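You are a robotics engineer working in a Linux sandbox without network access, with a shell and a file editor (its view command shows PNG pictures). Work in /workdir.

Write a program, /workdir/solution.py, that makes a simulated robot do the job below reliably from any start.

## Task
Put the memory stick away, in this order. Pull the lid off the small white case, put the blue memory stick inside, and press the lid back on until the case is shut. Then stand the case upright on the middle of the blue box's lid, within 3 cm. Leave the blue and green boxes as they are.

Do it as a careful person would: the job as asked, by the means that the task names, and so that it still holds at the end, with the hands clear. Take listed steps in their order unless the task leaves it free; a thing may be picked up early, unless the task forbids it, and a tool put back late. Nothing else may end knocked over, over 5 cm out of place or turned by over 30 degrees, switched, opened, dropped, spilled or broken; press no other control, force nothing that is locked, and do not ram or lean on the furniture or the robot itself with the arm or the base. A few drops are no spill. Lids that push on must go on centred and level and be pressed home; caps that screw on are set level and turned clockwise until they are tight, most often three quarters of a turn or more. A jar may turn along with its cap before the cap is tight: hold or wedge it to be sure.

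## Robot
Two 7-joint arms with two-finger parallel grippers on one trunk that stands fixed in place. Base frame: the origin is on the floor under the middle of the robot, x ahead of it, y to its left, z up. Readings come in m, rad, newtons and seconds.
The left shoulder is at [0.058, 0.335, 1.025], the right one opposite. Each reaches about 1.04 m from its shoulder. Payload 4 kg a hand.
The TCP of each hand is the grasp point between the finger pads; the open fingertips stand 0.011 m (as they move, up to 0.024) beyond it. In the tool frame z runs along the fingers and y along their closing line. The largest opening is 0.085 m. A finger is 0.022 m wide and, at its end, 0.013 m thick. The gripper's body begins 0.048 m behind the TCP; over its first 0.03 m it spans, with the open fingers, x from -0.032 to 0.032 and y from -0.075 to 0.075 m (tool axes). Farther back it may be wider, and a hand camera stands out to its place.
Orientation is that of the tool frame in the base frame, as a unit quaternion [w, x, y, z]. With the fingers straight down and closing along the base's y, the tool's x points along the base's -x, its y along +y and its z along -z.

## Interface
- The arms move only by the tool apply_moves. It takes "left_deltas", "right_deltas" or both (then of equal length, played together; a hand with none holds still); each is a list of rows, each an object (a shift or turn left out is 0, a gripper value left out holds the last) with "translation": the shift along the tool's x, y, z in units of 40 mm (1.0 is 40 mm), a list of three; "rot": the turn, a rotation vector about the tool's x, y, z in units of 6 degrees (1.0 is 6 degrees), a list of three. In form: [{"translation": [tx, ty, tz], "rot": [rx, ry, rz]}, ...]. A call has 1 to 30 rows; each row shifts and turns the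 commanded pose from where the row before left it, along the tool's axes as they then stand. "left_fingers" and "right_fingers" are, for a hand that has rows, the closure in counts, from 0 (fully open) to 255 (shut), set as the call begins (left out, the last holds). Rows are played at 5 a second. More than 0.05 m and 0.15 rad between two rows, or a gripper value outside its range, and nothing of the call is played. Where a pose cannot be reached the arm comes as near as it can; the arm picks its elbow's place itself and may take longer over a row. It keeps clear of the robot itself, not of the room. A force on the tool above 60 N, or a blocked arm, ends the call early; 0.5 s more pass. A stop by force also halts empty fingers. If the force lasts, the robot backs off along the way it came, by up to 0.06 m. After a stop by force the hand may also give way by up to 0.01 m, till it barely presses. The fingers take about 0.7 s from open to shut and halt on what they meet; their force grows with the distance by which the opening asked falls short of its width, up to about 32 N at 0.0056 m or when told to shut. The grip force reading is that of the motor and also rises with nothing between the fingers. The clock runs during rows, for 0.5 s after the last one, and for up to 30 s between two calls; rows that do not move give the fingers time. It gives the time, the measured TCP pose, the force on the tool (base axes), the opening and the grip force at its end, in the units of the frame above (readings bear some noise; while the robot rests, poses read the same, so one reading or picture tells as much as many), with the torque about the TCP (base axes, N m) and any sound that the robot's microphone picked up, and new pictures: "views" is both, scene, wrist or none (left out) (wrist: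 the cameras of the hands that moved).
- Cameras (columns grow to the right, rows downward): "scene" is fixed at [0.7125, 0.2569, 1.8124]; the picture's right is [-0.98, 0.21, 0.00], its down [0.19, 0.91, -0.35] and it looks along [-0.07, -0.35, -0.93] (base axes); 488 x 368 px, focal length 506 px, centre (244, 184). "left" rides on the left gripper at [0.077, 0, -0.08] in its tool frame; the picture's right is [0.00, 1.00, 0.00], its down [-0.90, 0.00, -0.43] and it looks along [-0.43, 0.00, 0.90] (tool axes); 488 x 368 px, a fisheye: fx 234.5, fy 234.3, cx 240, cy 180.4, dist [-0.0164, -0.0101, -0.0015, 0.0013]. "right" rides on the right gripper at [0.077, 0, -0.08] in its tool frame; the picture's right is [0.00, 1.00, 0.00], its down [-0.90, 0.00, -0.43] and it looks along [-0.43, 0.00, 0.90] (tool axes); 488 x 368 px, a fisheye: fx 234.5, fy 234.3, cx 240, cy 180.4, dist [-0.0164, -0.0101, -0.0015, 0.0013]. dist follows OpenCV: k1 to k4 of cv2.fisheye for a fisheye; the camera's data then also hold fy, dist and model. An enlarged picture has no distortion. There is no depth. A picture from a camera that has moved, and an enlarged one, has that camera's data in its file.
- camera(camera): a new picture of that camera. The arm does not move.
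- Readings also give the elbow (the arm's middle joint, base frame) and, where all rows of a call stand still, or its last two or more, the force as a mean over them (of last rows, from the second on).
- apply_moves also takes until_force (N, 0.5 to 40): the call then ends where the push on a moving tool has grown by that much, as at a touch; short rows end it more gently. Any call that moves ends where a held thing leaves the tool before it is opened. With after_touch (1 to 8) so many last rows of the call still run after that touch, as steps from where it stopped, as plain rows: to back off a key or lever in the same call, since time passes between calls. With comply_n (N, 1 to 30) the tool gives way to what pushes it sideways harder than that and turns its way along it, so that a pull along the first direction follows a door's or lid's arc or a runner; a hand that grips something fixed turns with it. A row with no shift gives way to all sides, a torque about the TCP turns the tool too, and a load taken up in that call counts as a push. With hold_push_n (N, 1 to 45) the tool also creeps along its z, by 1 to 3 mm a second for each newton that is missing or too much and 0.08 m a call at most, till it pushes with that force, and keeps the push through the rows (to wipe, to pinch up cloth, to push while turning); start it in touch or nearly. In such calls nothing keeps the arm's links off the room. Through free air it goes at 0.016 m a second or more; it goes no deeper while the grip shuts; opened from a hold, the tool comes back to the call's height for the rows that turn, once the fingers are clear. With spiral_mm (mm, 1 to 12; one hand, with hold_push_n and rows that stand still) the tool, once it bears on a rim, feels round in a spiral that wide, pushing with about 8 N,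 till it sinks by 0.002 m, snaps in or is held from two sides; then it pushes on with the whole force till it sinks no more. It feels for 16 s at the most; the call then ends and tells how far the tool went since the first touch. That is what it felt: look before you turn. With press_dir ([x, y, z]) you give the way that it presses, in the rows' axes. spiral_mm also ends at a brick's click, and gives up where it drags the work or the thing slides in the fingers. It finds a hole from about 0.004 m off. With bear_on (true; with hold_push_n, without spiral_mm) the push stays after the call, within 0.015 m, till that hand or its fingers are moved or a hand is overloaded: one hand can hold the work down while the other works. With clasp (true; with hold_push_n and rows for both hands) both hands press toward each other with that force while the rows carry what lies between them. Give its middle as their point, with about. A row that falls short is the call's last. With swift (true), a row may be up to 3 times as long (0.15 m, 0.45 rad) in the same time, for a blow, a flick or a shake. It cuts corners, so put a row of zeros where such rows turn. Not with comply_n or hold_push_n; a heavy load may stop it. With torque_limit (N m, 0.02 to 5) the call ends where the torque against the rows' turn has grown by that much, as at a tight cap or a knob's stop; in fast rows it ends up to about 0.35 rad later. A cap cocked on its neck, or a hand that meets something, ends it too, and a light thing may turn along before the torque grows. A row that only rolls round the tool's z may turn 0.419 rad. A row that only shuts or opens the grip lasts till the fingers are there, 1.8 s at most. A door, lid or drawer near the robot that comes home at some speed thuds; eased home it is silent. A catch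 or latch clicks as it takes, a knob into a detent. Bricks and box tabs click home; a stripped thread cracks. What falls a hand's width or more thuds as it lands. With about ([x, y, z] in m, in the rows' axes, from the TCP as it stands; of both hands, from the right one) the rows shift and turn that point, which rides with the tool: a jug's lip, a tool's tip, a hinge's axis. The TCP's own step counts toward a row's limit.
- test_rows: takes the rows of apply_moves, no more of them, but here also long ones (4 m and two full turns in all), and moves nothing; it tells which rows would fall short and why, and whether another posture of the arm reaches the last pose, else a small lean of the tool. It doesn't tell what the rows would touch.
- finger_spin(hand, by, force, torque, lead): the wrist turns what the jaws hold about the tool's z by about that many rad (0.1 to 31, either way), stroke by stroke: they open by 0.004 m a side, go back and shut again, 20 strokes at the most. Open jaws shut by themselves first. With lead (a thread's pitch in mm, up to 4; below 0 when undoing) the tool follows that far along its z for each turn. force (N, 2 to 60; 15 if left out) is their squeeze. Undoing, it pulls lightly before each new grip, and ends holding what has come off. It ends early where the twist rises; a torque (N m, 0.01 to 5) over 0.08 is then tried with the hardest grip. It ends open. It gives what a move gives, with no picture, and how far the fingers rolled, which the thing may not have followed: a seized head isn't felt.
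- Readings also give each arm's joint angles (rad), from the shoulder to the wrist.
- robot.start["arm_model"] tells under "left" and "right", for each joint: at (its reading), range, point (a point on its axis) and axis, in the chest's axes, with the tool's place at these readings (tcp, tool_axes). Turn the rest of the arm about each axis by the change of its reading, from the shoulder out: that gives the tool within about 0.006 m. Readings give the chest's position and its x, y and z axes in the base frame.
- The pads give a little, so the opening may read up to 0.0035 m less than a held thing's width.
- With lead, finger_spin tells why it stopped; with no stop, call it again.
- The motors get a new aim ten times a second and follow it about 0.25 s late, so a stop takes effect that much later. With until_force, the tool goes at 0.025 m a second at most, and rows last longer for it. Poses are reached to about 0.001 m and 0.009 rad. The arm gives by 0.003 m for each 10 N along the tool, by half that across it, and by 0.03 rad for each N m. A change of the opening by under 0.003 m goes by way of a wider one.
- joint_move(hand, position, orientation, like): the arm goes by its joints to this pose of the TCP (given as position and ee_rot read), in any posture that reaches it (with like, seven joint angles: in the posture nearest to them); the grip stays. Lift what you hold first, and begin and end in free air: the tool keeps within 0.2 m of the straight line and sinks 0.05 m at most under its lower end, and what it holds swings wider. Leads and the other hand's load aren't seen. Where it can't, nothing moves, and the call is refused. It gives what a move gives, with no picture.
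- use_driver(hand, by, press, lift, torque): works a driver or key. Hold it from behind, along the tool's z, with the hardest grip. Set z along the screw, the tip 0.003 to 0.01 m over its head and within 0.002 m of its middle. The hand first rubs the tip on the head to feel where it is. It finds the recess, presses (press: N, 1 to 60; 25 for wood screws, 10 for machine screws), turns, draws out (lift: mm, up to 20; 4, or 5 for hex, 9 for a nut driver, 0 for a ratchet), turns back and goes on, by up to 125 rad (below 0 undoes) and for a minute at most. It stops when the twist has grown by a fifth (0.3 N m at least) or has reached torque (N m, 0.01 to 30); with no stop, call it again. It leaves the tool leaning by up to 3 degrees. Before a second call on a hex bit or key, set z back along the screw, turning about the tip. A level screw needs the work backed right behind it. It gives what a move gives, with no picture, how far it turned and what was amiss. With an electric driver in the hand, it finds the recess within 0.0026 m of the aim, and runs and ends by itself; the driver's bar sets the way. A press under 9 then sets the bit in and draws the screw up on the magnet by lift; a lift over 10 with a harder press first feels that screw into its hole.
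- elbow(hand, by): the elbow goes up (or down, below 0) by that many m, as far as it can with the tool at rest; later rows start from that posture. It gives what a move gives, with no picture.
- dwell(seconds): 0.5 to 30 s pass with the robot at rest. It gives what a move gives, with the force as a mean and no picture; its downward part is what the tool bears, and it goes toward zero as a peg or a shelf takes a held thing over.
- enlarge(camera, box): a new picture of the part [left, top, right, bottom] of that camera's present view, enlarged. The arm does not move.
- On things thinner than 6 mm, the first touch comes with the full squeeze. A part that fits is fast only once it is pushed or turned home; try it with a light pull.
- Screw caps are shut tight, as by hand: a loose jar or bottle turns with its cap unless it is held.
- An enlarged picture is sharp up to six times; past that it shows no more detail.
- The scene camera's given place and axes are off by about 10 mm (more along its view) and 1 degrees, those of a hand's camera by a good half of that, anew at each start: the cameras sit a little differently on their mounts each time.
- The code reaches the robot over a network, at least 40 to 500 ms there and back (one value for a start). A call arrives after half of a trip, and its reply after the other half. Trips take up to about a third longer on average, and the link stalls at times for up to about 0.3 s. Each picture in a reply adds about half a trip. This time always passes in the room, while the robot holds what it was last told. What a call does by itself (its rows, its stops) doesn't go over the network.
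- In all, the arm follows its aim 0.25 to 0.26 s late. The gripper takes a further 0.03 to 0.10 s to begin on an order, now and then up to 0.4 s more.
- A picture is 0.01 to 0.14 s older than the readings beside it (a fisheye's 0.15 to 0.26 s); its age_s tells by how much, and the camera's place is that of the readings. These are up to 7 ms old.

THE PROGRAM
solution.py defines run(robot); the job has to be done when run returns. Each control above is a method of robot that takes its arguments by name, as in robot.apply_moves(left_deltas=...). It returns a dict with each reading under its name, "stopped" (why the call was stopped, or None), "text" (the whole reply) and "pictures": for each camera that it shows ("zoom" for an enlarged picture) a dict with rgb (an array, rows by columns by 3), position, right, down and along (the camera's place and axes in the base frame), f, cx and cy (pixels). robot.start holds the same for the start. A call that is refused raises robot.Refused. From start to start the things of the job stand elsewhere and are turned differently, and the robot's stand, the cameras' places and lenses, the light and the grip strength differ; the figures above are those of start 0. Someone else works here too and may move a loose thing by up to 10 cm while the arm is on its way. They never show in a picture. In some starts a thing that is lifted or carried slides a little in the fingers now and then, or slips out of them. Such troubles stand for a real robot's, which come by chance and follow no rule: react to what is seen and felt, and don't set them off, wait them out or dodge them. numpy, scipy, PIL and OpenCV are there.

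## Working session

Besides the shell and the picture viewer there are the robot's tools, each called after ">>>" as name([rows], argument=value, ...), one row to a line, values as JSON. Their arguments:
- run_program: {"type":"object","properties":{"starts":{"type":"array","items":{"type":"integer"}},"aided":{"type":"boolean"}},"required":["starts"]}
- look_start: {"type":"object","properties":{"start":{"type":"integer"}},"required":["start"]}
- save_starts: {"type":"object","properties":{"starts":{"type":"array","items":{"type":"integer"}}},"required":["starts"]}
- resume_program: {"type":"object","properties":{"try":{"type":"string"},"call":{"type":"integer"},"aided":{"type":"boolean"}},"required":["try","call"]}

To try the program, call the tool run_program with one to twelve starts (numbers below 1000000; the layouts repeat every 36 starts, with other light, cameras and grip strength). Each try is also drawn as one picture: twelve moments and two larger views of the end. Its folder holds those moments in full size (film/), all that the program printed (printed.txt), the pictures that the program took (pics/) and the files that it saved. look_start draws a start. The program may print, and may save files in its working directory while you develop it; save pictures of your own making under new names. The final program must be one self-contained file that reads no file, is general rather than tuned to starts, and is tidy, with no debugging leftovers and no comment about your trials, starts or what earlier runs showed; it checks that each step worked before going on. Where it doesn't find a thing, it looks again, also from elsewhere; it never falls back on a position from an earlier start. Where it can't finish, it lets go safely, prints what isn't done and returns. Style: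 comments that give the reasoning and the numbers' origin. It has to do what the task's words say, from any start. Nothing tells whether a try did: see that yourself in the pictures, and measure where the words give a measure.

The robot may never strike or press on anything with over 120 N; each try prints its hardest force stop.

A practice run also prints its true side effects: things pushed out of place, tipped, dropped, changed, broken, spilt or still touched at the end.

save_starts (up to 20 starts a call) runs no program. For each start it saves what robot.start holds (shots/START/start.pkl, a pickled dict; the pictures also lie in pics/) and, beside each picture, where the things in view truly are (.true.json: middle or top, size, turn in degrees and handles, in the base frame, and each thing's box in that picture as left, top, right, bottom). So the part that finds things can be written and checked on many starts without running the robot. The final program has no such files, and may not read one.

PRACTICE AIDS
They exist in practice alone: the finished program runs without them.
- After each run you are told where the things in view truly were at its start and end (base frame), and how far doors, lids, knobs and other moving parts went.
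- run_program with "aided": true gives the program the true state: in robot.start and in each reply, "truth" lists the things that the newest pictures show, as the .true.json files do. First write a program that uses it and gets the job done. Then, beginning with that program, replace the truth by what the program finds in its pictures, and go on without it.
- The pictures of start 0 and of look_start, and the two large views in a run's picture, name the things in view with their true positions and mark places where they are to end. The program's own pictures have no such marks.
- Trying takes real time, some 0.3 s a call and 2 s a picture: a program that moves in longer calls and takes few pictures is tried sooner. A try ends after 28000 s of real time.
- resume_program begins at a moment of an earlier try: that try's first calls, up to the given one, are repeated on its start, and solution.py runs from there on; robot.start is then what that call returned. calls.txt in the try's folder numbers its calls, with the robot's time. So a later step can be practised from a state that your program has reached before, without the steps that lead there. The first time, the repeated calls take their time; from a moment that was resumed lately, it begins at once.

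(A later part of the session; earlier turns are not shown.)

```bash
cd /workdir && cat src/c_eyes.py | head -420
```

```text
# ---------------------------------------------------------------------------- seeing
def rings(*sections, power=5, x=0.0):
    """Points round a rounded rectangle (a superellipse) for each (length, width, height) in mm."""
    turn = np.linspace(0, 2 * np.pi, 48, endpoint=False)
    unit = np.column_stack([np.cos(turn), np.sin(turn)])
    unit /= np.linalg.norm(unit, power, axis=1, keepdims=True)
    return np.vstack([np.column_stack([unit * (length / 2, width / 2) + (x, 0), np.full(48, z)])
                      for length, width, z in sections]) / 1000


def corners(box):
    return np.array(list(itertools.product(*box.T)))


# What draws a thing's outline, as measured in close pictures: convex parts, the foremost
# first; -1 marks a hollow. Of the stick it is the blue body.
LID_SHAPE = rings((54.7, 38.5, 0.3), (55.7, 39.5, 1.3), (55.7, 39.5, 8.3), (54.9, 38.7, 9.2))
BODY_SHAPE = rings((44, 31, 0), (47.8, 33.8, 3), (47, 33.3, 65))
STICK_SHAPE = rings((40.4, 13.5, 0), (43.8, 17, 2), (43.8, 17, 7), (40.4, 13.5, 9), power=10, x=-6.5)
SHAPES = {'lid': [(LID_SHAPE, 1)],
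          'shut case': [(LID_SHAPE + (LID_SEAT + 0.0003) * UP, 1), (BODY_SHAPE, 1)],
          'open case': [(rings((44.1, 31.2, 71.3)), -1),
                        (rings((48.4, 34.3, 64.5), (48.4, 34.3, 71.3)), 1), (BODY_SHAPE, 1)],
          'stick': [(STICK_SHAPE, 1)],
          'blue box': [(corners(thing_box('blue box') + [[0.0009], [-0.0007]]), 1)],    # blunt edges
          'green box': [(corners(thing_box('green box') + [[0.0009], [-0.0007]]), 1)]}
PLUG = skin(np.array([(0.019, -0.004, 0.003), (0.027, 0.004, 0.006)]), 0.002)
WHITE = ('shut case', 'open case', 'lid')

# How a thing can rest on a level surface, its usual way first. The shut case lies on its
# lid's edge, which stands out 3.5 mm on the long and 5 mm on the short sides.
QUARTER = np.pi / 2
RESTS = {'shut case': [pose(), pose(0.017 * UP, (QUARTER - 0.054, 0, 0)),
                       pose(0.024 * UP, (0, QUARTER - 0.077, 0)), pose(0.075 * UP, (np.pi, 0, 0))],
         'open case': [pose(), pose(0.017 * UP, (QUARTER, 0, 0)), pose(0.024 * UP, (0, QUARTER, 0))],
         'stick': [pose(), pose(0.009 * UP, (QUARTER, 0, 0)),
                   pose(0.029 * UP, (0, -QUARTER, 0)), pose(0.029 * UP, (0, QUARTER, 0))],
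         'lid': [pose()], 'blue box': [pose()], 'green box': [pose()]}

# Colours are (yellowness, greenness): logarithms of channel ratios, 0 for the white case.
# The wood lies this far from white in any light, and so serves as the white balance.
WOOD = np.array([0.34, -0.05])
CAMERAS = ('scene', 'left', 'right')
AHEAD = np.array([0.6, 0.05, 0.78])         # where a table stands that both arms can work on
ARMS_LENGTH = 1.05                          # things farther from the robot are none of its job

# How far a pose may differ from its guess: along and about the base's axes.
BOUND, FREE = 1e-4, 1.0
RESTING = (FREE, FREE, BOUND, BOUND, BOUND, FREE)
LOOSE = (0.006, 0.006, 0.006, 0.1, 0.1, 0.1)
SURE = 0.65                                 # this much of an outline must lie on edges

Sighting = collections.namedtuple('Sighting', 'view points planes sure pose')
UNSEEN = Sighting(None, None, None, 0.0, None)


def ramp(x, zero, one):
    return np.clip((x - zero) / (one - zero), 0, 1)


def tints(rgb):
    """Each pixel's colour, and the logarithm of its brightness."""
    smooth = cv2.GaussianBlur(rgb.astype(np.float32), (0, 0), 0.8)
    red, green, blue = np.log(smooth + 4).transpose(2, 0, 1)
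    return np.dstack([(red + green) / 2 - blue, green - red]), green


def stated_pose(picture):
    T = pose(picture['position'])
    T[:3, :3] = np.column_stack([picture['right'], picture['down'], picture['along']])
    return T


def half_turn(name):
    """The half turn that leaves a thing's outline as it is."""
    return pose(2 * SHAPES[name][-1][0].mean(axis=0) * (1, 1, 0), np.pi * UP)


class View:
    """A picture without distortion, and for each thing how much each pixel looks like it."""

    def __init__(self, picture, camera, cast):
        self.index = 6 * CAMERAS.index(camera)
        self.stated = stated_pose(picture)
        self.f, self.centre = picture['f'], np.array([picture['cx'], picture['cy']])
        tint, bright = tints(picture['rgb'])
        yellow, green = (tint - np.float32(cast)).transpose(2, 0, 1)
        wood = (abs(yellow - WOOD[0]) < 0.14) & (abs(green - WOOD[1]) < 0.1)
        bright = bright - (np.median(bright[wood]) if wood.mean() > 0.02 else np.log(110))
        grey = ramp(yellow, 0.3, 0.12) * ramp(yellow, -0.4, -0.2) * ramp(abs(green), 0.3, 0.15)
        # Against the wood the fingers' brightness is about -0.7 and the lid's 0.45.
        self.like = dict.fromkeys(WHITE, grey * ramp(bright, -0.6, 0.5))
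        # The stick's colour is about (-0.6, 0.3), the blue box's (-0.6, 0), the green's (0.4, 0.7).
        blue, hue = ramp(yellow, -0.1, -0.45), green / np.maximum(-yellow, 0.1)
        self.like['stick'] = blue * ramp(hue, 0.2, 0.35) * ramp(hue, 1.3, 0.8)
        self.like['blue box'] = blue * ramp(hue, 0.35, 0.2)
        self.like['green box'] = ramp(green, 0.15, 0.5) * ramp(yellow, -0.1, 0.1)
        self.like['button'] = ramp(green, -0.4, -0.7)
        self.like['wood'] = np.float32(wood & (bright > -0.6))
        self.like['metal'] = ramp(abs(yellow - WOOD[0]), 0.03, 0.3)
        # The hands and the blue box may stand in front of a thing.
        self.like['cover'] = np.float32((grey > 0.5) & (bright < -0.3) | (self.like['blue box'] > 0.5))

    def frame(self, belief):
        """The camera's pose, corrected for how it sits on its mount."""
        return self.stated @ pose(*belief[self.index:self.index + 6].reshape(2, 3))

    def pixels(self, points):
        return self.centre + self.f * points[..., :2] / np.maximum(points[..., 2:], 0.01)

    def rays(self, pixels):
        return np.insert((pixels - self.centre) / self.f, 2, 1, axis=-1)

    def sample(self, name, pixels):
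        values = cv2.remap(self.like[name], np.float32(pixels).reshape(1, -1, 2), None,
                           cv2.INTER_LINEAR, borderMode=cv2.BORDER_REPLICATE)
        return values.reshape(pixels.shape[:-1])

    def blobs(self, name):
        """The patches of a thing's colour as (mask, centre, area), the largest first."""
        mask = cv2.morphologyEx(np.uint8(self.like[name] > 0.33), cv2.MORPH_OPEN, np.ones((2, 2)))
        count, labels, stats, centres = cv2.connectedComponentsWithStats(mask)
        order = sorted(range(1, count), key=lambda k: -stats[k, cv2.CC_STAT_AREA])
        return [(labels == k, centres[k], float(stats[k, cv2.CC_STAT_AREA])) for k in order[:25]]

    def outline(self, name, T):
        """The points on the outline of a thing at T (camera frame), and the outward normals."""
        found, nearer = [], []
        for part, sign in SHAPES[name]:
            if sign < 0 and inverse(T)[2, 3] < part[0, 2] + 0.02:
                continue                    # a hollow shows only from its open side
            pixels = np.float32(self.pixels(placed(T, part)))
            a = cv2.convexHull(pixels, returnPoints=False)[:, 0]
            b = np.roll(a, -1)
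            lengths = np.linalg.norm(pixels[b] - pixels[a], axis=1)
            run = np.interp(np.arange(0.5, 60) / 60 * lengths.sum(),
                            np.append(0, lengths.cumsum()), np.arange(len(a) + 1))
            k, share = run.astype(int), run[:, None] % 1
            points = part[a[k]] * (1 - share) + part[b[k]] * share
            normals = sign * (pixels[b[k]] - pixels[a[k]])[:, ::-1] * (1, -1) / lengths[k, None]
            bare = [all(cv2.pointPolygonTest(hull, p.tolist(), False) < 0 for hull in nearer)
                    for p in self.pixels(placed(T, points))]
            found.append(np.hstack([points, normals])[bare])
            if sign > 0:
                nearer.append(pixels[a])
        return np.hsplit(np.vstack(found), [3])

    def edges(self, name, T, reach):
        """Seek the thing's edge up to `reach` metres to each side of its outline.

        Returns the outline's points that have one, the planes from the camera through these
        edges, and the share of the uncovered outline that has its edge close by.
        """
        points, normals = self.outline(name, T)
        pixels = self.pixels(placed(T, points))
        span = int(np.clip(reach * self.f / T[2, 3], 3, 60))
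        offsets = np.arange(-span - 3, span + 4)
        profile = self.sample(name, pixels[:, None] + offsets[:, None] * normals[:, None])
        fall, offsets = profile[:, :-4] - profile[:, 4:], offsets[2:-2]
        best = 1 + np.argmax((fall * (1 - 0.5 * abs(offsets) / span))[:, 1:-1], axis=1)
        before, peak, after = (fall[np.arange(len(best)), best + i] for i in (-1, 0, 1))
        vertex = (after - before) / np.maximum(4 * peak - 2 * before - 2 * after, 1e-6)
        offset = offsets[best] + np.clip(vertex, -1, 1)
        tangents = np.insert(normals[:, ::-1] * (1, -1), 2, 0, axis=1)
        planes = np.cross(self.rays(pixels + offset[:, None] * normals), tangents)
        planes /= np.linalg.norm(planes, axis=1, keepdims=True)

        shown = ((pixels > 2) & (pixels < np.array(self.like[name].shape[::-1]) - 3)).all(axis=1)
        inside = pixels - 3 * normals
        bare = shown & (self.sample('cover', inside) - self.sample(name, inside) < 0.5)
        seen = shown & (peak > 0.07)
        close = seen & (abs(offset) < span / 2 + 0.5)
        return points[seen], planes[seen], close.sum() / max((close | bare).sum(), 0.6 * len(points))

    def overlay(self, name, T, worth):
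        """Slide the thing's silhouette over a map at quarter size to where it covers the most.

        Returns what it covers there, and the shift in full pixels.
        """
        parts = [self.pixels(placed(T, part)) / 4 for part, sign in SHAPES[name] if sign > 0]
        low, high = np.floor(np.vstack(parts).min(axis=0)), np.ceil(np.vstack(parts).max(axis=0))
        if (high - low).max() > 200:
            return -np.inf, np.zeros(2)
        silhouette = np.zeros((high - low + 1).astype(int)[::-1], np.float32)
        for part in parts:
            cv2.fillConvexPoly(silhouette, cv2.convexHull(np.int32(16 * (part - low))), 1, shift=4)
        rows, columns = silhouette.shape
        covered = cv2.matchTemplate(np.pad(worth, ((rows,), (columns,))), silhouette, cv2.TM_CCORR)
        _, most, _, place = cv2.minMaxLoc(covered)
        return most, 4 * (place - low - (columns, rows)) + 1.5


class Eyes:
    """Finds the things, and learns on the way how the cameras sit and how high the table is."""

    def __init__(self, robot, arms):
        self.robot, self.arms = robot, arms
        self.first = robot.start['pictures']
        self.mounts = {side: inverse(arm.pose) @ stated_pose(self.first[side]) for side, arm in arms.items()}
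        self.casts = {}
        self.at = {}                        # where the things are that no hand carries
        self.table_outline = None
        # Six corrections for each camera, in its own frame, then the table's height. The
        # cameras' spreads are the data sheet's, the largest along the view.
        self.belief = np.append(np.zeros(18), AHEAD[2])
        scene, hand = [0.008, 0.008, 0.015] + [0.012] * 3, [0.004, 0.004, 0.008] + [0.008] * 3
        self.certainty = np.diag(np.array(scene + hand + hand + [0.03]) ** -2)

    # ---- pictures
    def picture(self, camera, point, radius):
        """An enlarged picture of what lies round a point, or None if that is out of view."""
        lens = self.first[camera]
        C = stated_pose(lens) if camera == 'scene' else self.arms[camera].pose @ self.mounts[camera]
        x, y, z = placed(inverse(C), point)
        off_axis = np.arctan2(np.hypot(x, y), z)
        # The fisheyes are near enough to equidistant for choosing a part of the picture.
        spread = lens['f'] * (np.tan(off_axis) if camera == 'scene' else off_axis)
        centre = (lens['cx'], lens['cy']) + spread * np.array([x, y]) / max(np.hypot(x, y), 1e-9)
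        size = np.array(lens['rgb'].shape[1::-1])
        half = np.clip(lens['f'] * np.arctan(radius / np.linalg.norm((x, y, z))), 30, size[1] / 2)
        if off_axis > np.radians(62) or (abs(centre - size / 2) > size / 2 + half / 2).any():
            return None
        centre = np.clip(centre, half, size - half)
        box = np.append(centre - half, centre + half).astype(int).tolist()
        return self.robot.enlarge(camera=camera, box=box)['pictures']['zoom']

    def view(self, camera, point, radius):
        if camera not in self.casts and not self.balance(camera):
            return None
        picture = self.picture(camera, point, radius)
        return picture and View(picture, camera, self.casts[camera])

    def balance(self, camera):
        """Take a camera's colour cast from the wood: brighter than floor and hands, not white."""
        picture = self.picture(camera, AHEAD, 0.15)
        if picture:
            tint, bright = tints(picture['rgb'])
            usable = picture['rgb'].max(axis=2) < 250
            low, high = np.percentile(bright[usable], (60, 90))
            self.casts[camera] = np.median(tint[usable & (bright >= low) & (bright <= high)], axis=0) - WOOD
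        return bool(picture)

    # ---- the table
    @property
    def table(self):
        return self.belief[18]

    def touched_table(self, height):
        """A touch tells the table's height to 0.3 mm, and through that something of the cameras."""
        self.certainty[18, 18] += 0.0003 ** -2
        change = np.linalg.inv(self.certainty)[18] * (height - self.table) / 0.0003 ** 2
        self.adopt(self.belief + change)

    def adopt(self, belief):
        for name, T in self.at.items():
            self.at[name] = moved(T, (belief[18] - self.table) * UP)
        self.belief = belief

    def hit(self, view, pixels, height):
        """Where the rays through the pixels come down to that height."""
        C = view.frame(self.belief)
        rays = view.rays(pixels) @ C[:3, :3].T
        return C[:3, 3] + rays * (height - C[2, 3]) / np.minimum(rays[..., 2:], -1e-3)

    def find_table(self):
        """The table's outline is the hull of the wood, since things on it only make holes."""
        view = View(self.robot.camera(camera='scene')['pictures']['scene'], 'scene', self.casts['scene'])
        wood = view.blobs('wood')[0][0]
        hull = cv2.convexHull(cv2.findNonZero(np.uint8(wood)))[:, 0]
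        self.table_outline = np.float32(self.hit(view, hull, self.table)[:, :2])

    def find_button(self):
        """The red stop button, 0.1 m above the table, is only something to keep clear of."""
        for camera in CAMERAS:
            view = self.view(camera, middle('blue box', self.at['blue box']), 0.6)
            for _, centre, area in view.blobs('button') if view else []:
                place = self.hit(view, centre, self.table + 0.1) - 0.1 * UP
                if np.hypot(*place[:2]) < ARMS_LENGTH and area * (distance(view.stated, pose(place)) / view.f) ** 2 > 0.02 ** 2:
                    self.at['button'] = pose(place)
                    return

    def inland(self, point):
        """How far inside the table's edge a point lies."""
        return cv2.pointPolygonTest(self.table_outline, (float(point[0]), float(point[1])), True)

    def level(self, name, view, pixel):
        """The height of what a thing seen at that pixel rests on."""
        if name == 'blue box':
            return self.table + SIZE['green box'][2]
        if name != 'green box' and 'blue box' in self.at:
            box = self.at['blue box']
            height = top('blue box', box)[2]
            spot = placed(inverse(box), self.hit(view, pixel, height + SIZE[name][2] / 2))
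            if view.stated[2, 3] > height + 0.05 and (abs(spot) < thing_box('blue box')[1] + 0.01)[:2].all():
                return height
        return self.table

    # ---- fitting outlines
    def solve(self, sightings, guess, spread, blurs, doubt=1.0):
        """The pose and the corrections that best put the outlines on the edges that were found.

        An edge is good to 0.3 mm and half a pixel. Errors along an outline go together, so
        its 60 points count as 10 only, and all of it may look swollen or shrunk by that much.
        Cauchy weights disarm edges that stray by more than the blur. With little `doubt` the
        cameras and the outline's size are taken as they are.
        """
        prior = np.diag(np.append(np.zeros(19), np.array(spread) ** -2.0))
        prior[:19, :19] = self.certainty / doubt
        rests = spread == RESTING           # then the thing rises and sinks with the table
        x, T = np.zeros(25), guess
        for blur in blurs:
            certainty, slope = prior.copy(), prior @ x
            for view, points, planes, *_ in sightings:
                C = view.frame(self.belief + x[:19])
                seen = placed(inverse(C) @ T, points)
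                error = (seen * planes).sum(axis=1)
                normals = planes @ C[:3, :3].T
                J = np.zeros((len(points), 25))
                J[:, view.index:view.index + 6] = -np.hstack([planes, np.cross(seen, planes)])
                J[:, 18] = rests * normals[:, 2]
                J[:, 19:] = np.hstack([normals, np.cross(points @ T[:3, :3].T, normals)])
                noise = 0.0003 + 0.5 * distance(C, T) / view.f
                weight = 10 / 60 / noise ** 2 / (1 + (error / (noise + blur)) ** 2)
                W = np.diag(weight) - np.outer(weight, weight) / (weight.sum() + noise ** -2 / doubt)
                certainty += J.T @ W @ J
                slope += J.T @ W @ error
            x -= np.linalg.solve(certainty, slope)
            T = moved(guess, x[19:22] + rests * x[18] * UP)
            T[:3, :3] = pose(turn=x[22:])[:3, :3] @ T[:3, :3]
        return T, self.belief + x[:19], certainty

    def align(self, view, name, guess, spread):
        """Draw the thing's outline onto its edges, from 6 mm off down to 1.5 mm."""
        C, T, rests = view.frame(self.belief), guess, spread == RESTING
        if rests:                           # the table's height and the cameras may still be off
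            spread = (FREE, FREE, 0.01, BOUND, BOUND, FREE)
        scale = max(1, SIZE[name][0] / 0.07)        # the boxes are less true to their shape
        for reach in scale * np.array([0.006, 0.005, 0.003, 0.002, 0.0015]):
            found = (view,) + view.edges(name, inverse(C) @ T, reach)
            T = self.solve([found], guess, spread, [reach / 3 - 0.0005] * 3, doubt=1e-4)[0]
        if name == 'stick' and rests and abs(T[2, 0]) < 0.5:
            # The blue body looks the same from both ends; the plug is where the wood is hidden.
            T = max((T, T @ half_turn(name)),
                    key=lambda S: view.sample('metal', view.pixels(placed(inverse(C) @ S, PLUG))).mean())
        points, planes, sure = view.edges(name, inverse(C) @ T, reach)
        if rests:
            ray, rise = middle(name, T) - C[:3, 3], guess[2, 3] - T[2, 3]
            T = moved(T, ray * rise / min(ray[2], -0.02))
            sure *= abs(rise) < 0.02 + 0.02 * np.linalg.norm(ray)
        return Sighting(view, points, planes, sure, T)

    def fit(self, view, name, blob):
        """Try each way of resting and each turn on a patch of colour; refine the best of them."""
        mask, centre = blob
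        worth = np.where(mask, 1, np.maximum(view.like['cover'], view.like[name] > 0.33) - 1)
        worth = cv2.resize(np.float32(worth), None, fx=0.25, fy=0.25, interpolation=cv2.INTER_AREA)
        to_camera, level = inverse(view.frame(self.belief)), self.level(name, view, centre)
        guesses = []
        for rest in RESTS[name]:
            trials = []
            for yaw in np.radians(np.arange(0, 180 if upright(rest) else 360, 12)):
                T = standing(level * UP, yaw) @ rest
                inner = placed(T, SHAPES[name][-1][0].mean(axis=0))
                covered, shift = view.overlay(name, to_camera @ moved(T, self.hit(view, centre, inner[2]) - inner), worth)
                trials.append((covered, moved(T, self.hit(view, centre + shift, inner[2]) - inner)))
            guesses += sorted(trials, key=lambda trial: -trial[0])[:2]
        # A guess has to account for half of the patch, and nearly for as much as the best does.
        needed = max(0.5 * mask.sum() / 16, 0.8 * max(covered for covered, _ in guesses))
        fits = [self.align(view, name, T, RESTING) for covered, T in guesses if covered >= needed]
        return max(fits, key=lambda s: s.sure + 0.1 * upright(s.pose), default=UNSEEN)

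    # ---- looking
    def patches(self, view, name):
        """The patches of colour that could be the thing, by size and place: (place, blob)."""
        x, y, z = SIZE[name]
        ground = np.maximum.reduce([view.like[kind] for kind in ('wood', 'blue box', 'green box')])
        for mask, centre, area in view.blobs(name):
            place = self.hit(view, centre, self.level(name, view, centre) + z / 2)
            area *= (placed(inverse(view.stated), place)[2] / view.f) ** 2
            if np.hypot(*place[:2]) < ARMS_LENGTH and 0.06 < area / (x * y + x * z) < 2.5:
                border = cv2.dilate(np.uint8(mask), np.ones((15, 15))) > mask
                if ground[border].mean() > 0.1:
                    yield place, (mask, centre)

    def around(self, name, camera, point):
        return self.view(camera, point, 0.045 + 0.6 * max(SIZE[name]))

    def recognise(self, view, name, near):
        """The thing, if one of the two patches nearest to a point is it and nothing else white."""
        for _, blob in sorted(self.patches(view, name), key=lambda p: np.linalg.norm(p[0] - near))[:2]:
            found = self.fit(view, name, blob)
            rivals = [other for other in WHITE if name in WHITE and other != name]
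            if found.sure > SURE and all(self.fit(view, other, blob).sure < found.sure + 0.05 for other in rivals):
                return found
        return None

    def check(self, name, camera, T):
        """Look for a resting thing where it should be."""
        view = self.around(name, camera, middle(name, T))
        if not view:
            return None
        found = self.align(view, name, T, RESTING)
        return found if found.sure > SURE + 0.1 else self.recognise(view, name, middle(name, T))

    def search(self, name, camera, near):
        """Look for a resting thing all over the table, nearest to a point first."""
        view = self.view(camera, near * (1, 1, 0) + self.table * UP, 0.4)
        places = [place for place, _ in self.patches(view, name)] if view else []
        for place in sorted(places, key=lambda place: np.linalg.norm(place - near))[:4]:
            view = self.around(name, camera, place)
            found = view and self.recognise(view, name, place)
            if found:
                return found
        return None

    def merge(self, name, sightings, learn=False):
        """Note a resting thing's pose from several sightings, the closest one leading.
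```

```bash
cd /workdir && cat src/c_eyes.py | tail -n +421; cat src/d_arm.py
```

```text
        If the thing stood still for all of them, their differences tell how the cameras sit.
        """
        lead = max(sightings, key=lambda s: s.sure * s.view.f / distance(s.view.stated, s.pose))
        agreeing = []
        for s in sightings:
            if s.pose[:3, 0] @ lead.pose[:3, 0] < -0.5:
                s = s._replace(points=placed(half_turn(name), s.points), pose=s.pose @ half_turn(name))
            if distance(s.pose, lead.pose) < 0.06 and angle(s.pose, lead.pose) < 0.2:
                agreeing.append(s)
        T, belief, C = self.solve(agreeing, lead.pose, RESTING, (0.03, 0.01, 0.003, 0.001, 0, 0))
        if learn:
            self.certainty = C[:19, :19] - C[:19, 19:] @ np.linalg.solve(C[19:, 19:], C[19:, :19])
            self.adopt(belief)
        self.at[name] = moved(T, (self.table - belief[18]) * UP)
        return self.at[name]

    def locate(self, name, cameras, learn=False, every=False):
        """Find a resting thing anew, with the first camera that shows it or with every one."""
        guess, sightings = self.at.get(name), []
        for camera in cameras:
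            found = guess is not None and self.check(name, camera, guess)
            if not found and not sightings:
                found = self.search(name, camera, AHEAD if guess is None else middle(name, guess))
            if found:
                sightings.append(found)
                guess = sightings[0].pose
                if not every:
                    break
        return self.merge(name, sightings, learn) if sightings else None

# ---------------------------------------------------------------------------- the arms
ROW_SHIFT, ROW_TURN = 0.040, np.radians(6)  # the units of a row
WIDE_OPEN = 0.085
WRIST_TO_TCP = 0.310                        # from the arm model: joint 6 to the TCP
ARM_SPAN = (0.29, 0.715)                    # shoulder to wrist: links of 0.42 and 0.31 m, elbow bent
TWIST_LIMIT = np.radians(160)               # joint 7 ends at 175 degrees


class Arm:
    """One arm: what it last read, what it was last told, and what it holds."""

    def __init__(self, robot, side):
        self.robot, self.side = robot, side
        self.shoulder = np.array([0.058, 0.335 if side == 'left' else -0.335, 1.025])
        self.load = None                    # (name, the thing's pose in the tool frame)
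        self.heard = ''
        self.read(robot.start)
        self.aim = self.pose                # rows count from the commanded pose
        self.first_pose, self.first_joints = self.pose, self.joints

    def read(self, reply):
        w, x, y, z = reply[self.side + '_ee_rot']
        self.pose = pose(reply[self.side + '_position'], Rotation.from_quat([x, y, z, w]).as_rotvec())
        self.opening = reply[self.side + '_opening']
        self.force = np.array(reply[self.side + '_wrist_force'])
        self.elbow = np.array(reply[self.side + '_elbow'])
        self.joints = reply[self.side + '_joint angles']
        self.heard += ' '.join(line for line in reply['text'].splitlines() if line.startswith('heard'))

    @staticmethod
    def rows(start, poses):
        steps = [inverse(A) @ B for A, B in zip([start] + poses, poses)]
        return [{'translation': (S[:3, 3] / ROW_SHIFT).tolist(), 'rot': (turn_of(S) / ROW_TURN).tolist()}
                for S in steps]

    def play(self, poses, opening=None, **options):
        """Play one row per pose. Returns why the arm stopped early, or None."""
        if opening is not None:
            options[self.side + '_fingers'] = int(round(255 * max(0, 1 - opening / WIDE_OPEN)))
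        for first in range(0, len(poses), 30):
            part = poses[first:first + 30]
            reply = self.robot.apply_moves(**{self.side + '_deltas': self.rows(self.aim, part)}, **options)
            self.read(reply)
            self.aim = part[-1]
            stop = reply['stopped'] or ('out of reach' if 'out of reach' in reply['text'] else None)
            if stop:
                self.wait()
                self.aim = self.pose
                return stop
        return None

    def wait(self, seconds=0.5):
        self.read(self.robot.dwell(seconds=seconds))

    def follow(self, path, step=0.035, **options):
        """Go along the poses in free air and come to rest; a stop is a setback."""
        poses = divided(self.aim, path, step, min(0.13, 5 * step))
        stop = self.play(poses + poses[-1:] * 2, **options)
        if stop:
            raise Setback(f'the {self.side} arm stopped: {stop}')

    def feel(self, target, force, step=0.001):
        """Creep toward the target until the push grows by `force`. Tells whether it did."""
        stop = self.play(divided(self.aim, [target], step, 0.02), until_force=force)
        if stop and 'as much as was asked' not in stop:
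            raise Setback(f'the {self.side} arm stopped: {stop}')
        return bool(stop)

    def fingers(self, opening):
        self.play([self.aim] * 2, opening)

    def can_follow(self, path):
        rows = self.rows(self.aim, path)
        return 'fall short' not in self.robot.test_rows(**{self.side + '_deltas': rows})['text']

    def angles(self, T):
        """Split a tool pose into a twist about the vertical and a lean from straight down.

        The twist counts from the way the arm reaches. It is what joint 7 has to turn, so a
        path along which it changes evenly never crosses that joint's end.
        """
        axis = np.cross(-UP, T[:3, 2])
        lean = axis / max(np.linalg.norm(axis), 1e-9) * np.arccos(np.clip(-T[2, 2], -1, 1))
        azimuth = bearing((pose(turn=-lean) @ T)[:3, 0])
        outward = bearing(T[:3, 3] - self.shoulder)
        twist = wrapped(azimuth - outward)
        return twist, outward + twist, placed(standing((0, 0, 0), -azimuth), lean)

    def spare_reach(self, T):
        """How far inside the arm's span the pose lies; below 0 if it is out of reach."""
        span = np.linalg.norm(placed(T, (0, 0, -WRIST_TO_TCP)) - self.shoulder)
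        if abs(self.angles(T)[0]) > TWIST_LIMIT:
            return -1.0
        return min(span - ARM_SPAN[0], ARM_SPAN[1] - span)

    def routes(self, goal):
        """Paths to the goal, the lowest first, so that a thing that slips does not fall far."""
        start = self.aim
        (_, azimuth0, lean0), (_, azimuth1, lean1) = self.angles(start), self.angles(goal)

        def at(position, twisted, leaned):
            T = standing(position, azimuth0 + twisted * (azimuth1 - azimuth0))
            return T @ pose(turn=lean0 + leaned * (lean1 - lean0)) @ pose(turn=(np.pi, 0, 0))

        s = np.linspace(0, 1, 13)
        early, late = np.minimum(2 * s, 1), np.maximum(2 * s - 1, 0)
        # Twisting sweeps least room while the fingers point down.
        twist, lean = (early, late) if np.linalg.norm(lean0) < np.linalg.norm(lean1) else (late, early)
        timings = [(s, s, s), (s, twist, lean), (late, early, early), (early, late, late)]
        lower = min(start[2, 3], goal[2, 3])
        for rise, timing in itertools.product((0, 0.02, 0.04, 0.07, 0.1, 0.14, 0.18, 0.22, 0.26, 0.3), timings):
            a, b = (np.append(T[:2, 3], max(T[2, 3], lower + rise)) for T in (start, goal))
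            yield [at(a + gone * (b - a), twisted, leaned) for gone, twisted, leaned in zip(*timing)] + [goal]

    def boxes(self, T=None, opening=None):
        """The hand and the forearm as obstacles for the other arm."""
        if T is not None:
            return [(T, box) for box in hand_boxes(opening)]
        wrist = placed(self.pose, (0, 0, -WRIST_TO_TCP))
        along = self.elbow - wrist
        forearm = pointing(wrist, bearing(along), -np.arcsin(along[2] / np.linalg.norm(along)))
        return self.boxes(self.pose, self.opening) + [
            (forearm, np.array([(-0.05, -0.05, 0), (0.05, 0.05, np.linalg.norm(along))]))]
```

```bash
cd /workdir && cat dev/debug.py dev/e6.py dev/vis.py dev/t5.py dev/v1.py dev/mont.py; ls runs
```

```text
# ======== development only
import time as _time, pickle as _pickle, traceback as _tb
_LOG=open('log.txt','w'); _TR={}; _N=[0]; _T=[0.]; _CALL=[0]
def log(*a): print('[%d %.0fs]'%(_CALL[0],_T[0]),*a,file=_LOG,flush=True)
_TN={'shut case':'small case','open case':'small case','lid':'small case lid','stick':'usb stick','blue box':'box lid','green box':'green'}
def _note(r):
    _T[0]=r.get('time',_T[0]) or _T[0]
    for t in r.get('truth',[]) or []:
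        _TR['green' if t['name']=='box' and t['size'][0]>.15 else t['name']]=t
def _vs(name,T):
    t=_TR.get(_TN[name]); s='%s z%.3f yaw %.0f tilt %.0f'%(np.round(T[:2,3],3),T[2,3],np.degrees(bearing(T[:3,0])),np.degrees(np.arccos(min(1,T[2,2]))))
    if t:
        c=placed(T,UP*({'shut case':.0355,'blue box':.099}.get(name,SIZE[name][2]/2))); per=360 if name=='stick' else 90 if name=='green box' else 180
        s+=' ERR %s %.1f (true tilt %s)'%(np.round((c-t['centre'])*1000,1),(np.degrees(bearing(T[:3,0]))-t['yaw']+per/2)%per-per/2,t['tilt'])
    return s
class _Spy:
    def __init__(s,r): s._r=r; s.start=r.start; s.Refused=r.Refused; _note(r.start)
    def __getattr__(s,k):
        f=getattr(s._r,k)
        def g(**kw):
            r=f(**kw); _CALL[0]+=1; _note(r)
            if r.get('stopped') and 'as much as was asked' not in r['stopped']: log('STOPPED',r['stopped'])
            if k!='test_rows' and 'heard' in r['text']: log([l for l in r['text'].splitlines() if l.startswith('heard')])
            return r
        return g
_vi=View.__init__
def _vinit(s,picture,camera,cast): _vi(s,picture,camera,cast); s.pic=picture; s.cam=camera; s.cast=cast; _N[0]+=1; s.n=_N[0]; _LAST[0]=s
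View.__init__=_vinit; _LAST=[None]
def _save(E,v,name,s,tag):
    im=np.ascontiguousarray(v.pic['rgb'][...,::-1])
    if s:
        T,b,_=E.solve([s],s.pose,(.03,.03,.03,.1,.1,.1),[.003,.001,0,0],1e-4); Tc=inverse(v.frame(b))@T
        for p in v.pixels(placed(Tc,v.outline(name,Tc)[0])): cv2.circle(im,(int(p[0]*8),int(p[1]*8)),10,(0,0,255),-1,cv2.LINE_AA,3)
    cv2.putText(im,'%d %s %s %s %s'%(v.n,tag,name,v.cam,'%.2f'%s.sure if s else 'NONE'),(4,18),0,.6,(0,255,255),2); cv2.imwrite('v%03d.jpg'%v.n,im)
    if not s or s.sure<.75: _pickle.dump((v.pic,v.cam,v.cast,E.belief,E.certainty,dict(E.at),E.table_outline),open('v%03d.pkl'%v.n,'wb'))
def _wrap(cls,k,after):
    f=getattr(cls,k)
    def g(s,*a,**kw):
        n=_N[0]; r=f(s,*a,**kw); after(s,r,n,*a,**kw); return r
    setattr(cls,k,g)
def _seen(tag):
    def after(E,r,n,name,camera,*a,**kw):
        log('  ',tag,name,camera,'v%d'%_N[0] if _N[0]>n else 'no view','sure %.2f '%r.sure+_vs(name,r.pose) if r else 'NONE')
        if _N[0]>n: _save(E,_LAST[0],name,r,tag)
    return after
for _k in('check','search','glimpse'):
    if hasattr(Eyes,_k): _wrap(Eyes,_k,_seen(_k))
_wrap(Eyes,'merge',lambda E,r,n,name,s,learn=False:log(' MERGE',name,len(s),_vs(name,r),('table %.4f '%E.table+str(np.round(E.belief[:18]*1000).astype(int))) if learn else ''))
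_run=run
def run(robot):
    t=_time.process_time()
    try: _run(_Spy(robot))
    except Exception: log(_tb.format_exc()); print(_tb.format_exc()[-600:])
    log('cpu %.0f'%(_time.process_time()-t))
def run(robot):
    A={s:Arm(robot,s) for s in('left','right')}; L=A['left']
    E=Eyes(robot,A)
    E.locate('blue box',CAMERAS,True,True); E.find_table(); E.find_button()
    for n in('shut case','stick','green box'): E.locate(n,CAMERAS,n=='shut case',True)
    log('button',np.round(E.at['button'][:3,3]-E.at['shut case'][:3,3],3) if 'button' in E.at else None)
    def go(T):
        for path in L.routes(T):
            if L.can_follow(path): return L.follow(path)
        log('no route')
    p=middle('shut case',E.at['shut case']); az=np.radians(-73)
    T=pointing((0,0,0),az+np.radians(50),np.radians(50)); T=moved(T,p-placed(T@E.mounts['left'],(0,0,.24)))
    go(T); E.locate('shut case',('left','scene'),True,True)
    p=E.at['shut case'][:3,3]
    go(moved(pointing(p+.046*UP,az,np.radians(17))@pose((0,0,-.085)),.1*UP)); L.follow([moved(L.aim,-.1*UP)]); E.locate('shut case',('left','scene'),True,True)
    log('sd',np.round(np.sqrt(np.diag(np.linalg.inv(E.certainty)))*1000,1))
import sys,pickle,glob; sys.path.insert(0,'/workdir/dev')
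from views import *
exec(''.join(open('/workdir/src/'+f).read() for f in('a_head.py','b_geom.py','c_eyes.py')))
TN={'shut case':'small case','open case':'small case','lid':'small case lid','stick':'usb stick','blue box':'box lid','green box':'box[0.165, 0.16, 0.079]'}
def tpose(tr,name):
    t=tr[TN[name]]; c=np.array(t['centre'],float); c[2]=t['foot_top_z'][1]-SIZE[name][2] if name=='blue box' else t['foot_top_z'][0]
    return standing(c,np.radians(t['yaw']))
def casts(L):
    out={}
    for c,t in(('left','case-pre:left:zoom'),('right','lid-c1:right:zoom'),('scene','case:scene:zoom')):
        p=[list(x[1].values())[0] for x in L if x[0]==t][0]; tint,b=tints(p['rgb']); m=(b>np.percentile(b,40))&(b<np.percentile(b,80))
        out[c]=np.median(tint[m],0)-WOOD
    return out
def draw(E,pic,view,name,T,belief=None,txt=''):
    im=np.ascontiguousarray(pic['rgb'][...,::-1]); Tc=inverse(view.frame(E.belief if belief is None else belief))@T
    pts,n=view.outline(name,Tc)
    for p in view.pixels(placed(Tc,pts)): cv2.circle(im,(int(round(p[0]*8)),int(round(p[1]*8))),10,(0,0,255),-1,cv2.LINE_AA,3)
    cv2.putText(im,txt,(4,18),0,.6,(0,255,255),2); return im
def restore(f):
    pic,cam,cast,b,C,at,out=pickle.load(open('/workdir/runs/'+f,'rb')); E=Eyes.__new__(Eyes); E.belief,E.certainty,E.at,E.table_outline=b,C,at,out
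    return E,View(pic,cam,cast),pic
from vis import *
import re
for d in sorted(glob.glob('/workdir/runs/%s*'%sys.argv[1])):
    for l in open(d+'/log.txt'):
        m=re.search(r'(check|search) (.*) (left|right|scene) v(\d+) (NONE|sure 0.[67])',l)
        if m:
            try: E,v,pic=restore(d.split('/')[-1]+'/v%03d.pkl'%int(m[4]))
            except FileNotFoundError: continue
            name=m[2]; s=E.recognise(v,name,E.at.get(name,pose(AHEAD))[:3,3])
            print(d[-8:],m[0],'->',(round(s.sure,2),np.round(s.pose[:3,3],3)) if s else None)
import sys; sys.path.insert(0,'dev')
from views import *
run=sys.argv[1]
L=load(run)
print([x[0] for x in L])
tags=sys.argv[2].split(',')
ims=[]
for t in tags:
    p,_=get(run,t)
    if p is not None: ims.append(lab(p['rgb'],t))
mont(ims,int(sys.argv[3]),'dev/m1.png',float(sys.argv[4]))
import sys,cv2,numpy as np
def mont(files,cols,out,scale=1):
    ims=[cv2.imread(f) if isinstance(f,str) else f for f in files]
    h=max(i.shape[0] for i in ims);w=max(i.shape[1] for i in ims)
    rows=(len(ims)+cols-1)//cols
    M=np.zeros((rows*h,cols*w,3),np.uint8)
    for k,i in enumerate(ims):
        M[k//cols*h:k//cols*h+i.shape[0],k%cols*w:k%cols*w+i.shape[1]]=i
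    if scale!=1: M=cv2.resize(M,None,fx=scale,fy=scale,interpolation=cv2.INTER_AREA if scale<1 else cv2.INTER_CUBIC)
    cv2.imwrite(out,M)
if __name__=='__main__':
    mont(sys.argv[4:],int(sys.argv[2]),sys.argv[1],float(sys.argv[3]))
002_start1
004_start6
005_start6
006_start6
007_start6
008_start6
009_start6
010_start0
010_start1
010_start11
010_start12
010_start15
010_start17
010_start19
010_start24
010_start27
010_start32
010_start35
010_start4
011_start6
012_start0
012_start1
012_start13
012_start15
012_start17
012_start19
012_start2
012_start3
012_start4
012_start5
012_start7
012_start8
013_start0
013_start1
013_start12
013_start17
013_start19
013_start4
013_start5
013_start7
```

```bash
cd /workdir && cat dev/job1.py; cat dev/truth_eyes.py; cat dev/t3.py dev/views.py
```

```text
PITCH=np.radians(15)
def side_grip(yaw,back=0.008):
    return standing((0,0,0),yaw)@pointing((-back,0,0.037),0,PITCH)
def top_grip(x,yaw,width):
    return pointing((x,0,0.001+fingertip(width)),yaw)
class Job:
    def __init__(self,robot):
        self.robot=robot
        self.left,self.right=Arm(robot,'left'),Arm(robot,'right')
        self.eyes=Eyes(robot); self.at=self.eyes.at
    def other(self,arm): return self.right if arm is self.left else self.left
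    def obstacles(self,arm,ignore=()):
        held=arm.load[0] if arm.load else ()
        return [(T,thing_box(n)) for n,T in self.at.items() if n not in ignore and n not in held]+([] if 'arm' in ignore else self.other(arm).boxes())
    def clearance(self,T,opening,obstacles,load=None):
        points,pads=hand_skin(round(opening*1000))
        if load is not None: points=np.vstack([points,placed(load[1],skin(thing_box(load[0][0])))])
        points=placed(T,points)
        return min(gap(points,obstacles),points[pads:,2].min()-self.eyes.table)
    def travel(self,arm,goal,opening=None,ignore=()):
        obstacles=self.obstacles(arm,ignore); width=arm.opening if opening is None else opening
        room=lambda T:self.clearance(T,width,obstacles,arm.load)
        need=min(0.02,room(arm.aim)-.002,room(goal)-.002)
        for k,path in enumerate(arm.routes(goal)):
            if all(arm.spare_reach(T)>-0.01 for T in path[1:-1]) and all(room(T)>need for T in divided(arm.aim,path,0.02,0.15)):
                if arm.can_follow(path):
                    arm.follow(path,0.025 if arm.load else 0.035,opening=opening)
                    print(f"{arm.side} route {k} need {need*1000:.0f} err {np.round((arm.pose-arm.aim)[:3,3]*1000,1)} q {arm.joints}")
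                    return
                print('  refused',k,self.robot.test_rows(**{arm.side+'_deltas':arm.rows(arm.aim,path)})['text'][:200])
        raise Setback('no route')
    def inside(self,p):
        return cv2.pointPolygonTest(self.eyes.outline.astype(np.float32),(float(p[0]),float(p[1])),True)
    def spots(self,margin):
        return [np.array([x,y,self.eyes.table]) for x in np.arange(.35,.8,.02) for y in np.arange(-.25,.3,.02) if self.inside((x,y))>margin]
    def stick_grips(self,arm,obstacles):
        out=[]
        for k,g in enumerate((top_grip(-0.021,np.pi,.018),top_grip(0.010,0,.018))):
            T=self.at['stick']@g
            if min(arm.spare_reach(T),arm.spare_reach(moved(T,.05*UP)))>0 and min(self.clearance(moved(T,z*UP),.04,obstacles) for z in(0,.05))>.006: out.append(g)
        return out
    def take_case(self):
        arm=self.left
        for i in range(4):
            g=min((side_grip(a) for a in(0,np.pi)),key=lambda g:abs(wrapped(bearing((self.at['case']@g)[:3,2])+1)))
            T=self.at['case']@g; pre=moved(T@pose((0,0,-.07)),.01*UP); old=self.at['case']
            self.travel(arm,pre,WIDE_OPEN)
            self.eyes.look('case','left','-pre')
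            if distance(old,self.at['case'])<.012: break
        T=self.at['case']@g
        arm.follow([T],0.015); arm.fingers(0)
        print('case grip',arm.opening)
        self.eyes.look('case','left','-held')
        return g
    def work_spot(self,g):
        best=[]
        still=[(T,thing_box(n)) for n,T in self.at.items() if n not in('case','lid')]
        for p,az in itertools.product(self.spots(.07),np.radians([-85,-70,-55,-40])):
            L=pointing(p,az,PITCH); C=standing(p,az-bearing(g[:3,2])); L=C@g; R=pointing(p+.088*UP,az)
            if self.left.spare_reach(L)<.03 or self.right.spare_reach(moved(R,.05*UP))<.02: continue
            best.append((np.linalg.norm(p-self.at['case'][:3,3])+.05*abs(az+1.27)+2*max(0,.11-self.inside(p)),C,L,R))
        fall=None
        for cost,C,L,R in sorted(best,key=lambda b:b[0]):
            if gap(placed(C,skin(thing_box('case'))),still)<.04 or self.clearance(L,.034,still)<.012 or self.clearance(R,.065,still)<.025: continue
            fall=fall if fall is not None else (cost,C)
            if cost>fall[0]+.08: break
            ob=[o for o in still if o[0] is not self.at['stick']]+self.left.boxes(L,.034)+[(C,thing_box('case'))]
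            if self.stick_grips(self.right,ob): return C
        return fall[1]
    def run(self):
        L,R,E=self.left,self.right,self.eyes
        E.look('blue','scene'); E.look('case','scene'); E.look('stick','scene'); E.look('case','left','-far'); E.look('stick','right','-far')
        g=self.take_case()
        C=self.work_spot(g); print('spot',C[:3,3],np.degrees(bearing(C[:3,0])))
        L.load=(('case','lid'),inverse(g))
        L.follow([moved(L.aim,.015*UP)],.008)
        self.travel(L,moved(C@g,.015*UP))
        L.feel(moved(C@g,-.004*UP),2.5); L.load=None
        print('down',L.pose[:3,3],L.force)
        L.fingers(.045); L.fingers(0)
        E.look('case','left','-set'); E.look('case','scene','-set')
        C=self.at['case']; az=bearing(L.pose[:3,2]); top=placed(C,(0,0,SHUT_HEIGHT))
        self.travel(R,pointing(top+.13*UP-.03*np.array([np.cos(az+1.6),np.sin(az+1.6),0]),az+1.6,np.radians(80)),WIDE_OPEN); E.look('lid','right','-c1')
        self.travel(R,pointing(top+.05*UP,az)); E.look('lid','right','-c2')
        R.fingers(0); R.follow([pointing(top+.032*UP,az)],.01); R.feel(pointing(top+.015*UP,az),2.5); print('touch',R.pose[:3,3]-top,R.force)
        R.follow([pointing(top+.035*UP,az)],.01); R.fingers(.062)
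        seat=pointing(top+(.001+fingertip(.041)-.010)*UP,az)
        R.follow([seat],.008); R.fingers(0); print('lid grip',R.opening,R.force)
        E.look('lid','right','-gripped'); E.look('lid','left','-gripped')
        gl=inverse(self.at['lid'])@R.pose
        R.heard=''; R.follow([moved(seat,.022*UP)],.002); print('pull',R.heard,R.opening)
        R.load=(('lid',),inverse(gl)); E.look('lid','right','-off')
        ob=self.obstacles(R); cand=[]
        for p in self.spots(.06):
            T=standing(p,bearing(self.at['lid'][:3,0]))@gl
            if R.spare_reach(moved(T,.08*UP))>.02 and np.linalg.norm(p-self.at['stick'][:3,3])>.09 and self.clearance(T,.07,ob,R.load)>-.002 and self.clearance(moved(T,.025*UP),.07,ob,R.load)>.02 and gap(placed(T,hand_skin(70)[0]),ob)>.025:
                cand.append((distance(T,seat)+max(0,.1-self.inside(p)),T))
        T=min(cand,key=lambda c:c[0])[1]
        self.travel(R,moved(T,.015*UP)); R.feel(moved(T,-.004*UP),2); print('lid down',(R.pose-T)[:3,3],R.force); R.load=None; R.fingers(.062)
        R.follow([moved(R.aim,.05*UP)],.015)
        E.look('lid','right','-laid'); E.look('case','left','-open'); E.look('stick','scene')
        held=True
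        for i in range(5):
            ob=self.obstacles(R,('stick',)); gs=self.stick_grips(R,ob); A=R
            if not gs and held:
                L.fingers(WIDE_OPEN); L.follow([moved(L.aim@pose((0,0,-.07)),.01*UP)],.015); self.travel(L,L.first_pose); held=False; print('LET GO')
                continue
            if not gs:
                self.travel(R,R.first_pose); A=L; gs=self.stick_grips(L,self.obstacles(L,('stick',)))
            old=self.at['stick']; gk=gs[0]
            self.travel(A,moved(old@gk,.05*UP),.045); E.look('stick',A.side,'-pre')
            if distance(old,self.at['stick'])<.012: break
        T=self.at['stick']@gk
        A.follow([moved(T,.012*UP),T],.01); A.fingers(0); print('stick grip',A.side,gk[0,3],A.opening,A.force)
        A.load=(('stick',),inverse(gk)); A.follow([moved(T,.03*UP)],.01); E.look('stick',A.side,'-held')
        rim=placed(self.at['case'],(0,0,SIZE['case'][2])); ob=self.obstacles(A,('case',)); cand=[]
        for az2 in np.radians(np.arange(-100,101,10)):
            T=pointing(rim+.015*UP,az2,0)@pose((0,0,-.0205))
            if A.spare_reach(T)>.02: cand.append((min(gap(placed(T,hand_skin(35)[0]),ob),.03)-.005*abs(az2-bearing(rim-A.shoulder)),az2,T))
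        sc,az2,T=max(cand,key=lambda c:c[0]); print('insert az',np.degrees(az2),sc)
        self.travel(A,moved(T,.04*UP)); E.look('stick',A.side,'-above')
        if held: E.look('stick','left','-above')
        print('ins',A.feel(T,3,.004),A.force); A.load=None; A.fingers(.035)
        A.follow([moved(A.aim,.03*UP)],.01); E.look('case',A.side,'-filled'); E.look('stick','scene','-in')
        if A is L: self.travel(L,L.first_pose)
        if not held:
            if A is R: self.travel(R,R.first_pose)
            self.at.pop('stick'); self.take_case()
        az=bearing(L.pose[:3,2]); top=placed(self.at['case'],(0,0,SHUT_HEIGHT))
        self.travel(R,pointing(top+.06*UP,az)@pose((-.03,0,0)),WIDE_OPEN); E.look('case','right','-filled')
        for i in range(4):
            old=self.at['lid']; gl=min((top_grip(0,a,.041) for a in(0,np.pi)),key=lambda g:abs(wrapped(bearing((old@g)[:3,0])-az)))
            self.travel(R,moved(old@gl,.05*UP),.065); E.look('lid','right','-pre')
            if distance(old,self.at['lid'])<.012: break
        T=self.at['lid']@gl
        R.follow([moved(T,.015*UP),T],.01); R.fingers(0); print('lid grip',R.opening,R.force)
        R.load=(('lid',),inverse(gl)); R.follow([moved(T,.02*UP)],.01)
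        seat=pointing(top+(.001+fingertip(.041)-.010)*UP,az)
        self.travel(R,moved(seat,.018*UP)); E.look('lid','right','-above'); E.look('lid','left','-above')
        seat=moved(seat,np.append((self.at['case']-self.at['lid'])[:2,3],0))
        R.follow([moved(seat,.009*UP)],.005); R.heard=''
        R.feel(moved(seat,-.006*UP),3); print('seat',(R.pose-seat)[:3,3],R.force)
        R.feel(moved(seat,-.02*UP),14); print('press',(R.pose-seat)[:3,3],R.force,R.heard); R.load=None
        R.fingers(.062); R.follow([moved(R.aim,.04*UP)],.01); E.look('lid','left','-shut'); E.look('lid','right','-shut')
        self.travel(R,pointing((.35,-.28,1.12),0)); E.look('blue','scene'); E.look('blue','right')
        L.load=(('case','lid'),inverse(g:=inverse(self.at['case'])@L.pose))
        L.follow([moved(L.aim,.015*UP)],.008)
        for i in range(3):
            old=self.at['blue']; p=placed(old,(0,0,SIZE['blue'][2])); C=standing(p,np.radians(-40)-bearing(g[:3,2]))
            self.travel(L,moved(C@g,.018*UP),ignore=('stick',)); E.look('blue','left','-above'); E.look('blue','scene','-above')
            if distance(old,self.at['blue'])<.005: break
        E.look('case','left','-above')
        L.feel(moved(C@g,-.006*UP),2.5); print('on box',(L.pose-C@g)[:3,3],L.force); L.load=None
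        L.fingers(WIDE_OPEN); L.follow([moved(L.aim@pose((0,0,-.09)),.01*UP)],.015); E.look('case','left','-done')
def run(robot):
    job=Job(robot)
    try: job.run()
    except Setback as e:
        print('SETBACK',e,job.left.heard,job.right.heard)
        for i in range(2): job.eyes.shoot('scene','setback')
        print({k:v for k,v in job.eyes.tr.items() if k.startswith(('small','usb'))})
    finally: job.eyes.dump()

NAMES={'case':'small case','lid':'small case lid','stick':'usb stick','blue':'box lid'}
def _project(pic,P):
    P=np.asarray(P,float); d=P-pic['position']
    x=d@pic['right'];y=d@pic['down'];z=d@pic['along']
    if pic.get('model')=='fisheye':
        r=np.hypot(x,y)+1e-12; th=np.arctan2(r,z); k=pic['dist']
        td=th*(1+k[0]*th**2+k[1]*th**4+k[2]*th**6+k[3]*th**8)
        return np.stack([pic['cx']+pic['f']*td*x/r,pic['cy']+pic['fy']*td*y/r],-1)
    return np.stack([pic['cx']+pic['f']*x/z,pic['cy']+pic.get('fy',pic['f'])*y/z],-1)
class Eyes:
    def __init__(s,robot):
        s.robot=robot; s.at={}; s.table=0.785; s.tr={}; s.log=[]; s.note(robot.start,'start')
        c=s.at['case'][:3,3]
        s.outline=np.array([[-.345,-.075],[.16,.43],[1.0,-.41],[.495,-.915]])+c[:2]
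        s.at['button']=standing(c+[.212,.233,0],1.2)
        s.green0=s.at['blue']
        s.at['green']=standing(s.at['blue'][:3,3]+[.005,-.02,-.079],np.radians(113))
    def note(s,r,tag):
        import pickle
        for t in r.get('truth',[]):
            key=t['name']+('' if t['name']!='box' else str(t['size']))
            old=s.tr.get(key)
            if old is None and t['name']=='box': print(t)
            if old and key not in ('small case','small case lid','usb stick') and np.linalg.norm(np.subtract(old['centre'],t['centre']))>.003: print('MOVED',old,t)
            s.tr[key]=t
        for k,n in NAMES.items():
            if n in s.tr:
                t=s.tr[n]; c=np.array(t['centre']); c[2]=t['foot_top_z'][1]-SIZE[k][2] if k=='blue' else t['foot_top_z'][0]
                s.at[k]=standing(c,np.radians(t['yaw']))
        if 'lid' not in s.at: s.at['lid']=moved(s.at['case'],LID_SEAT*UP)
        s.log.append((tag,r.get('pictures'),dict(s.tr)))
    def dump(s):
        import pickle
        pickle.dump(s.log,open('views.pkl','wb'))
    def shoot(s,c,tag):
        r=s.robot.camera(camera=c); s.note(r,tag+':'+c+':full'); return r['pictures'][c]
    def look(s,name,c,tag=''):
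        old=s.at[name]
        pic=s.shoot(c,name+tag)
        P=placed(s.at[name],(0,0,SIZE[name][2]*(.7 if name!='blue' else 1)))
        u,v=_project(pic,P); half=np.clip(pic['f']*(.13 if name=='blue' else .06)/np.linalg.norm(P-pic['position']),30,130)
        u=np.clip(u,half,488-half); v=np.clip(v,half,368-half)
        r=s.robot.enlarge(camera=c,box=[int(x) for x in(u-half,v-half,u+half,v+half)]); s.note(r,name+tag+':'+c+':zoom')
        t=s.tr.get(NAMES[name],{})
        print(f"   look {name}{tag} {c}: {t.get('centre')} yaw {t.get('yaw')} tilt {t.get('tilt')} shift {distance(old,s.at[name])*1000:.0f}")
    def survey(s):
        s.shoot('scene','survey')
from vis import *
E,v,pic=restore('012_start5/v008.pkl')
print(E.belief*1000)
ims=[]
for place,blob in E.patches(v,'shut case'):
    print(place,blob[1:])
    for n in WHITE:
        s=E.fit(v,n,blob); print(n,s.sure,s.pose[:3,3],s.pose[2,2]); ims.append(draw(E,pic,v,n,s.pose,txt=n))
E,v,pic=restore('012_start17/v010.pkl')
print([(b[1],b[2]) for b in v.blobs('stick')],[p for p,b in E.patches(v,'stick')],v.f)
ims.append(cv2.cvtColor(np.uint8(255*v.like['stick']),8))
t,b=tints(pic['rgb']); t=t-pickle.load(open('/workdir/runs/012_start17/v010.pkl','rb'))[2]; print(np.round(t[265:270,192:202].transpose(2,0,1),2))
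mont(ims,4,'m1.png',.7)
import pickle,sys,cv2,numpy as np
sys.path.insert(0,'/workdir/dev')
from mont import mont
def load(run): return pickle.load(open(f'/workdir/runs/{run}/views.pkl','rb'))
def get(run,tag,k=0):
    v=[x for x in load(run) if x[0]==tag]
    return (list(v[k][1].values())[0],v[k][2]) if v else (None,None)
def lab(im,t):
    im=np.ascontiguousarray(im[...,::-1]); cv2.putText(im,t,(4,16),0,.55,(0,0,255),2); return im
```

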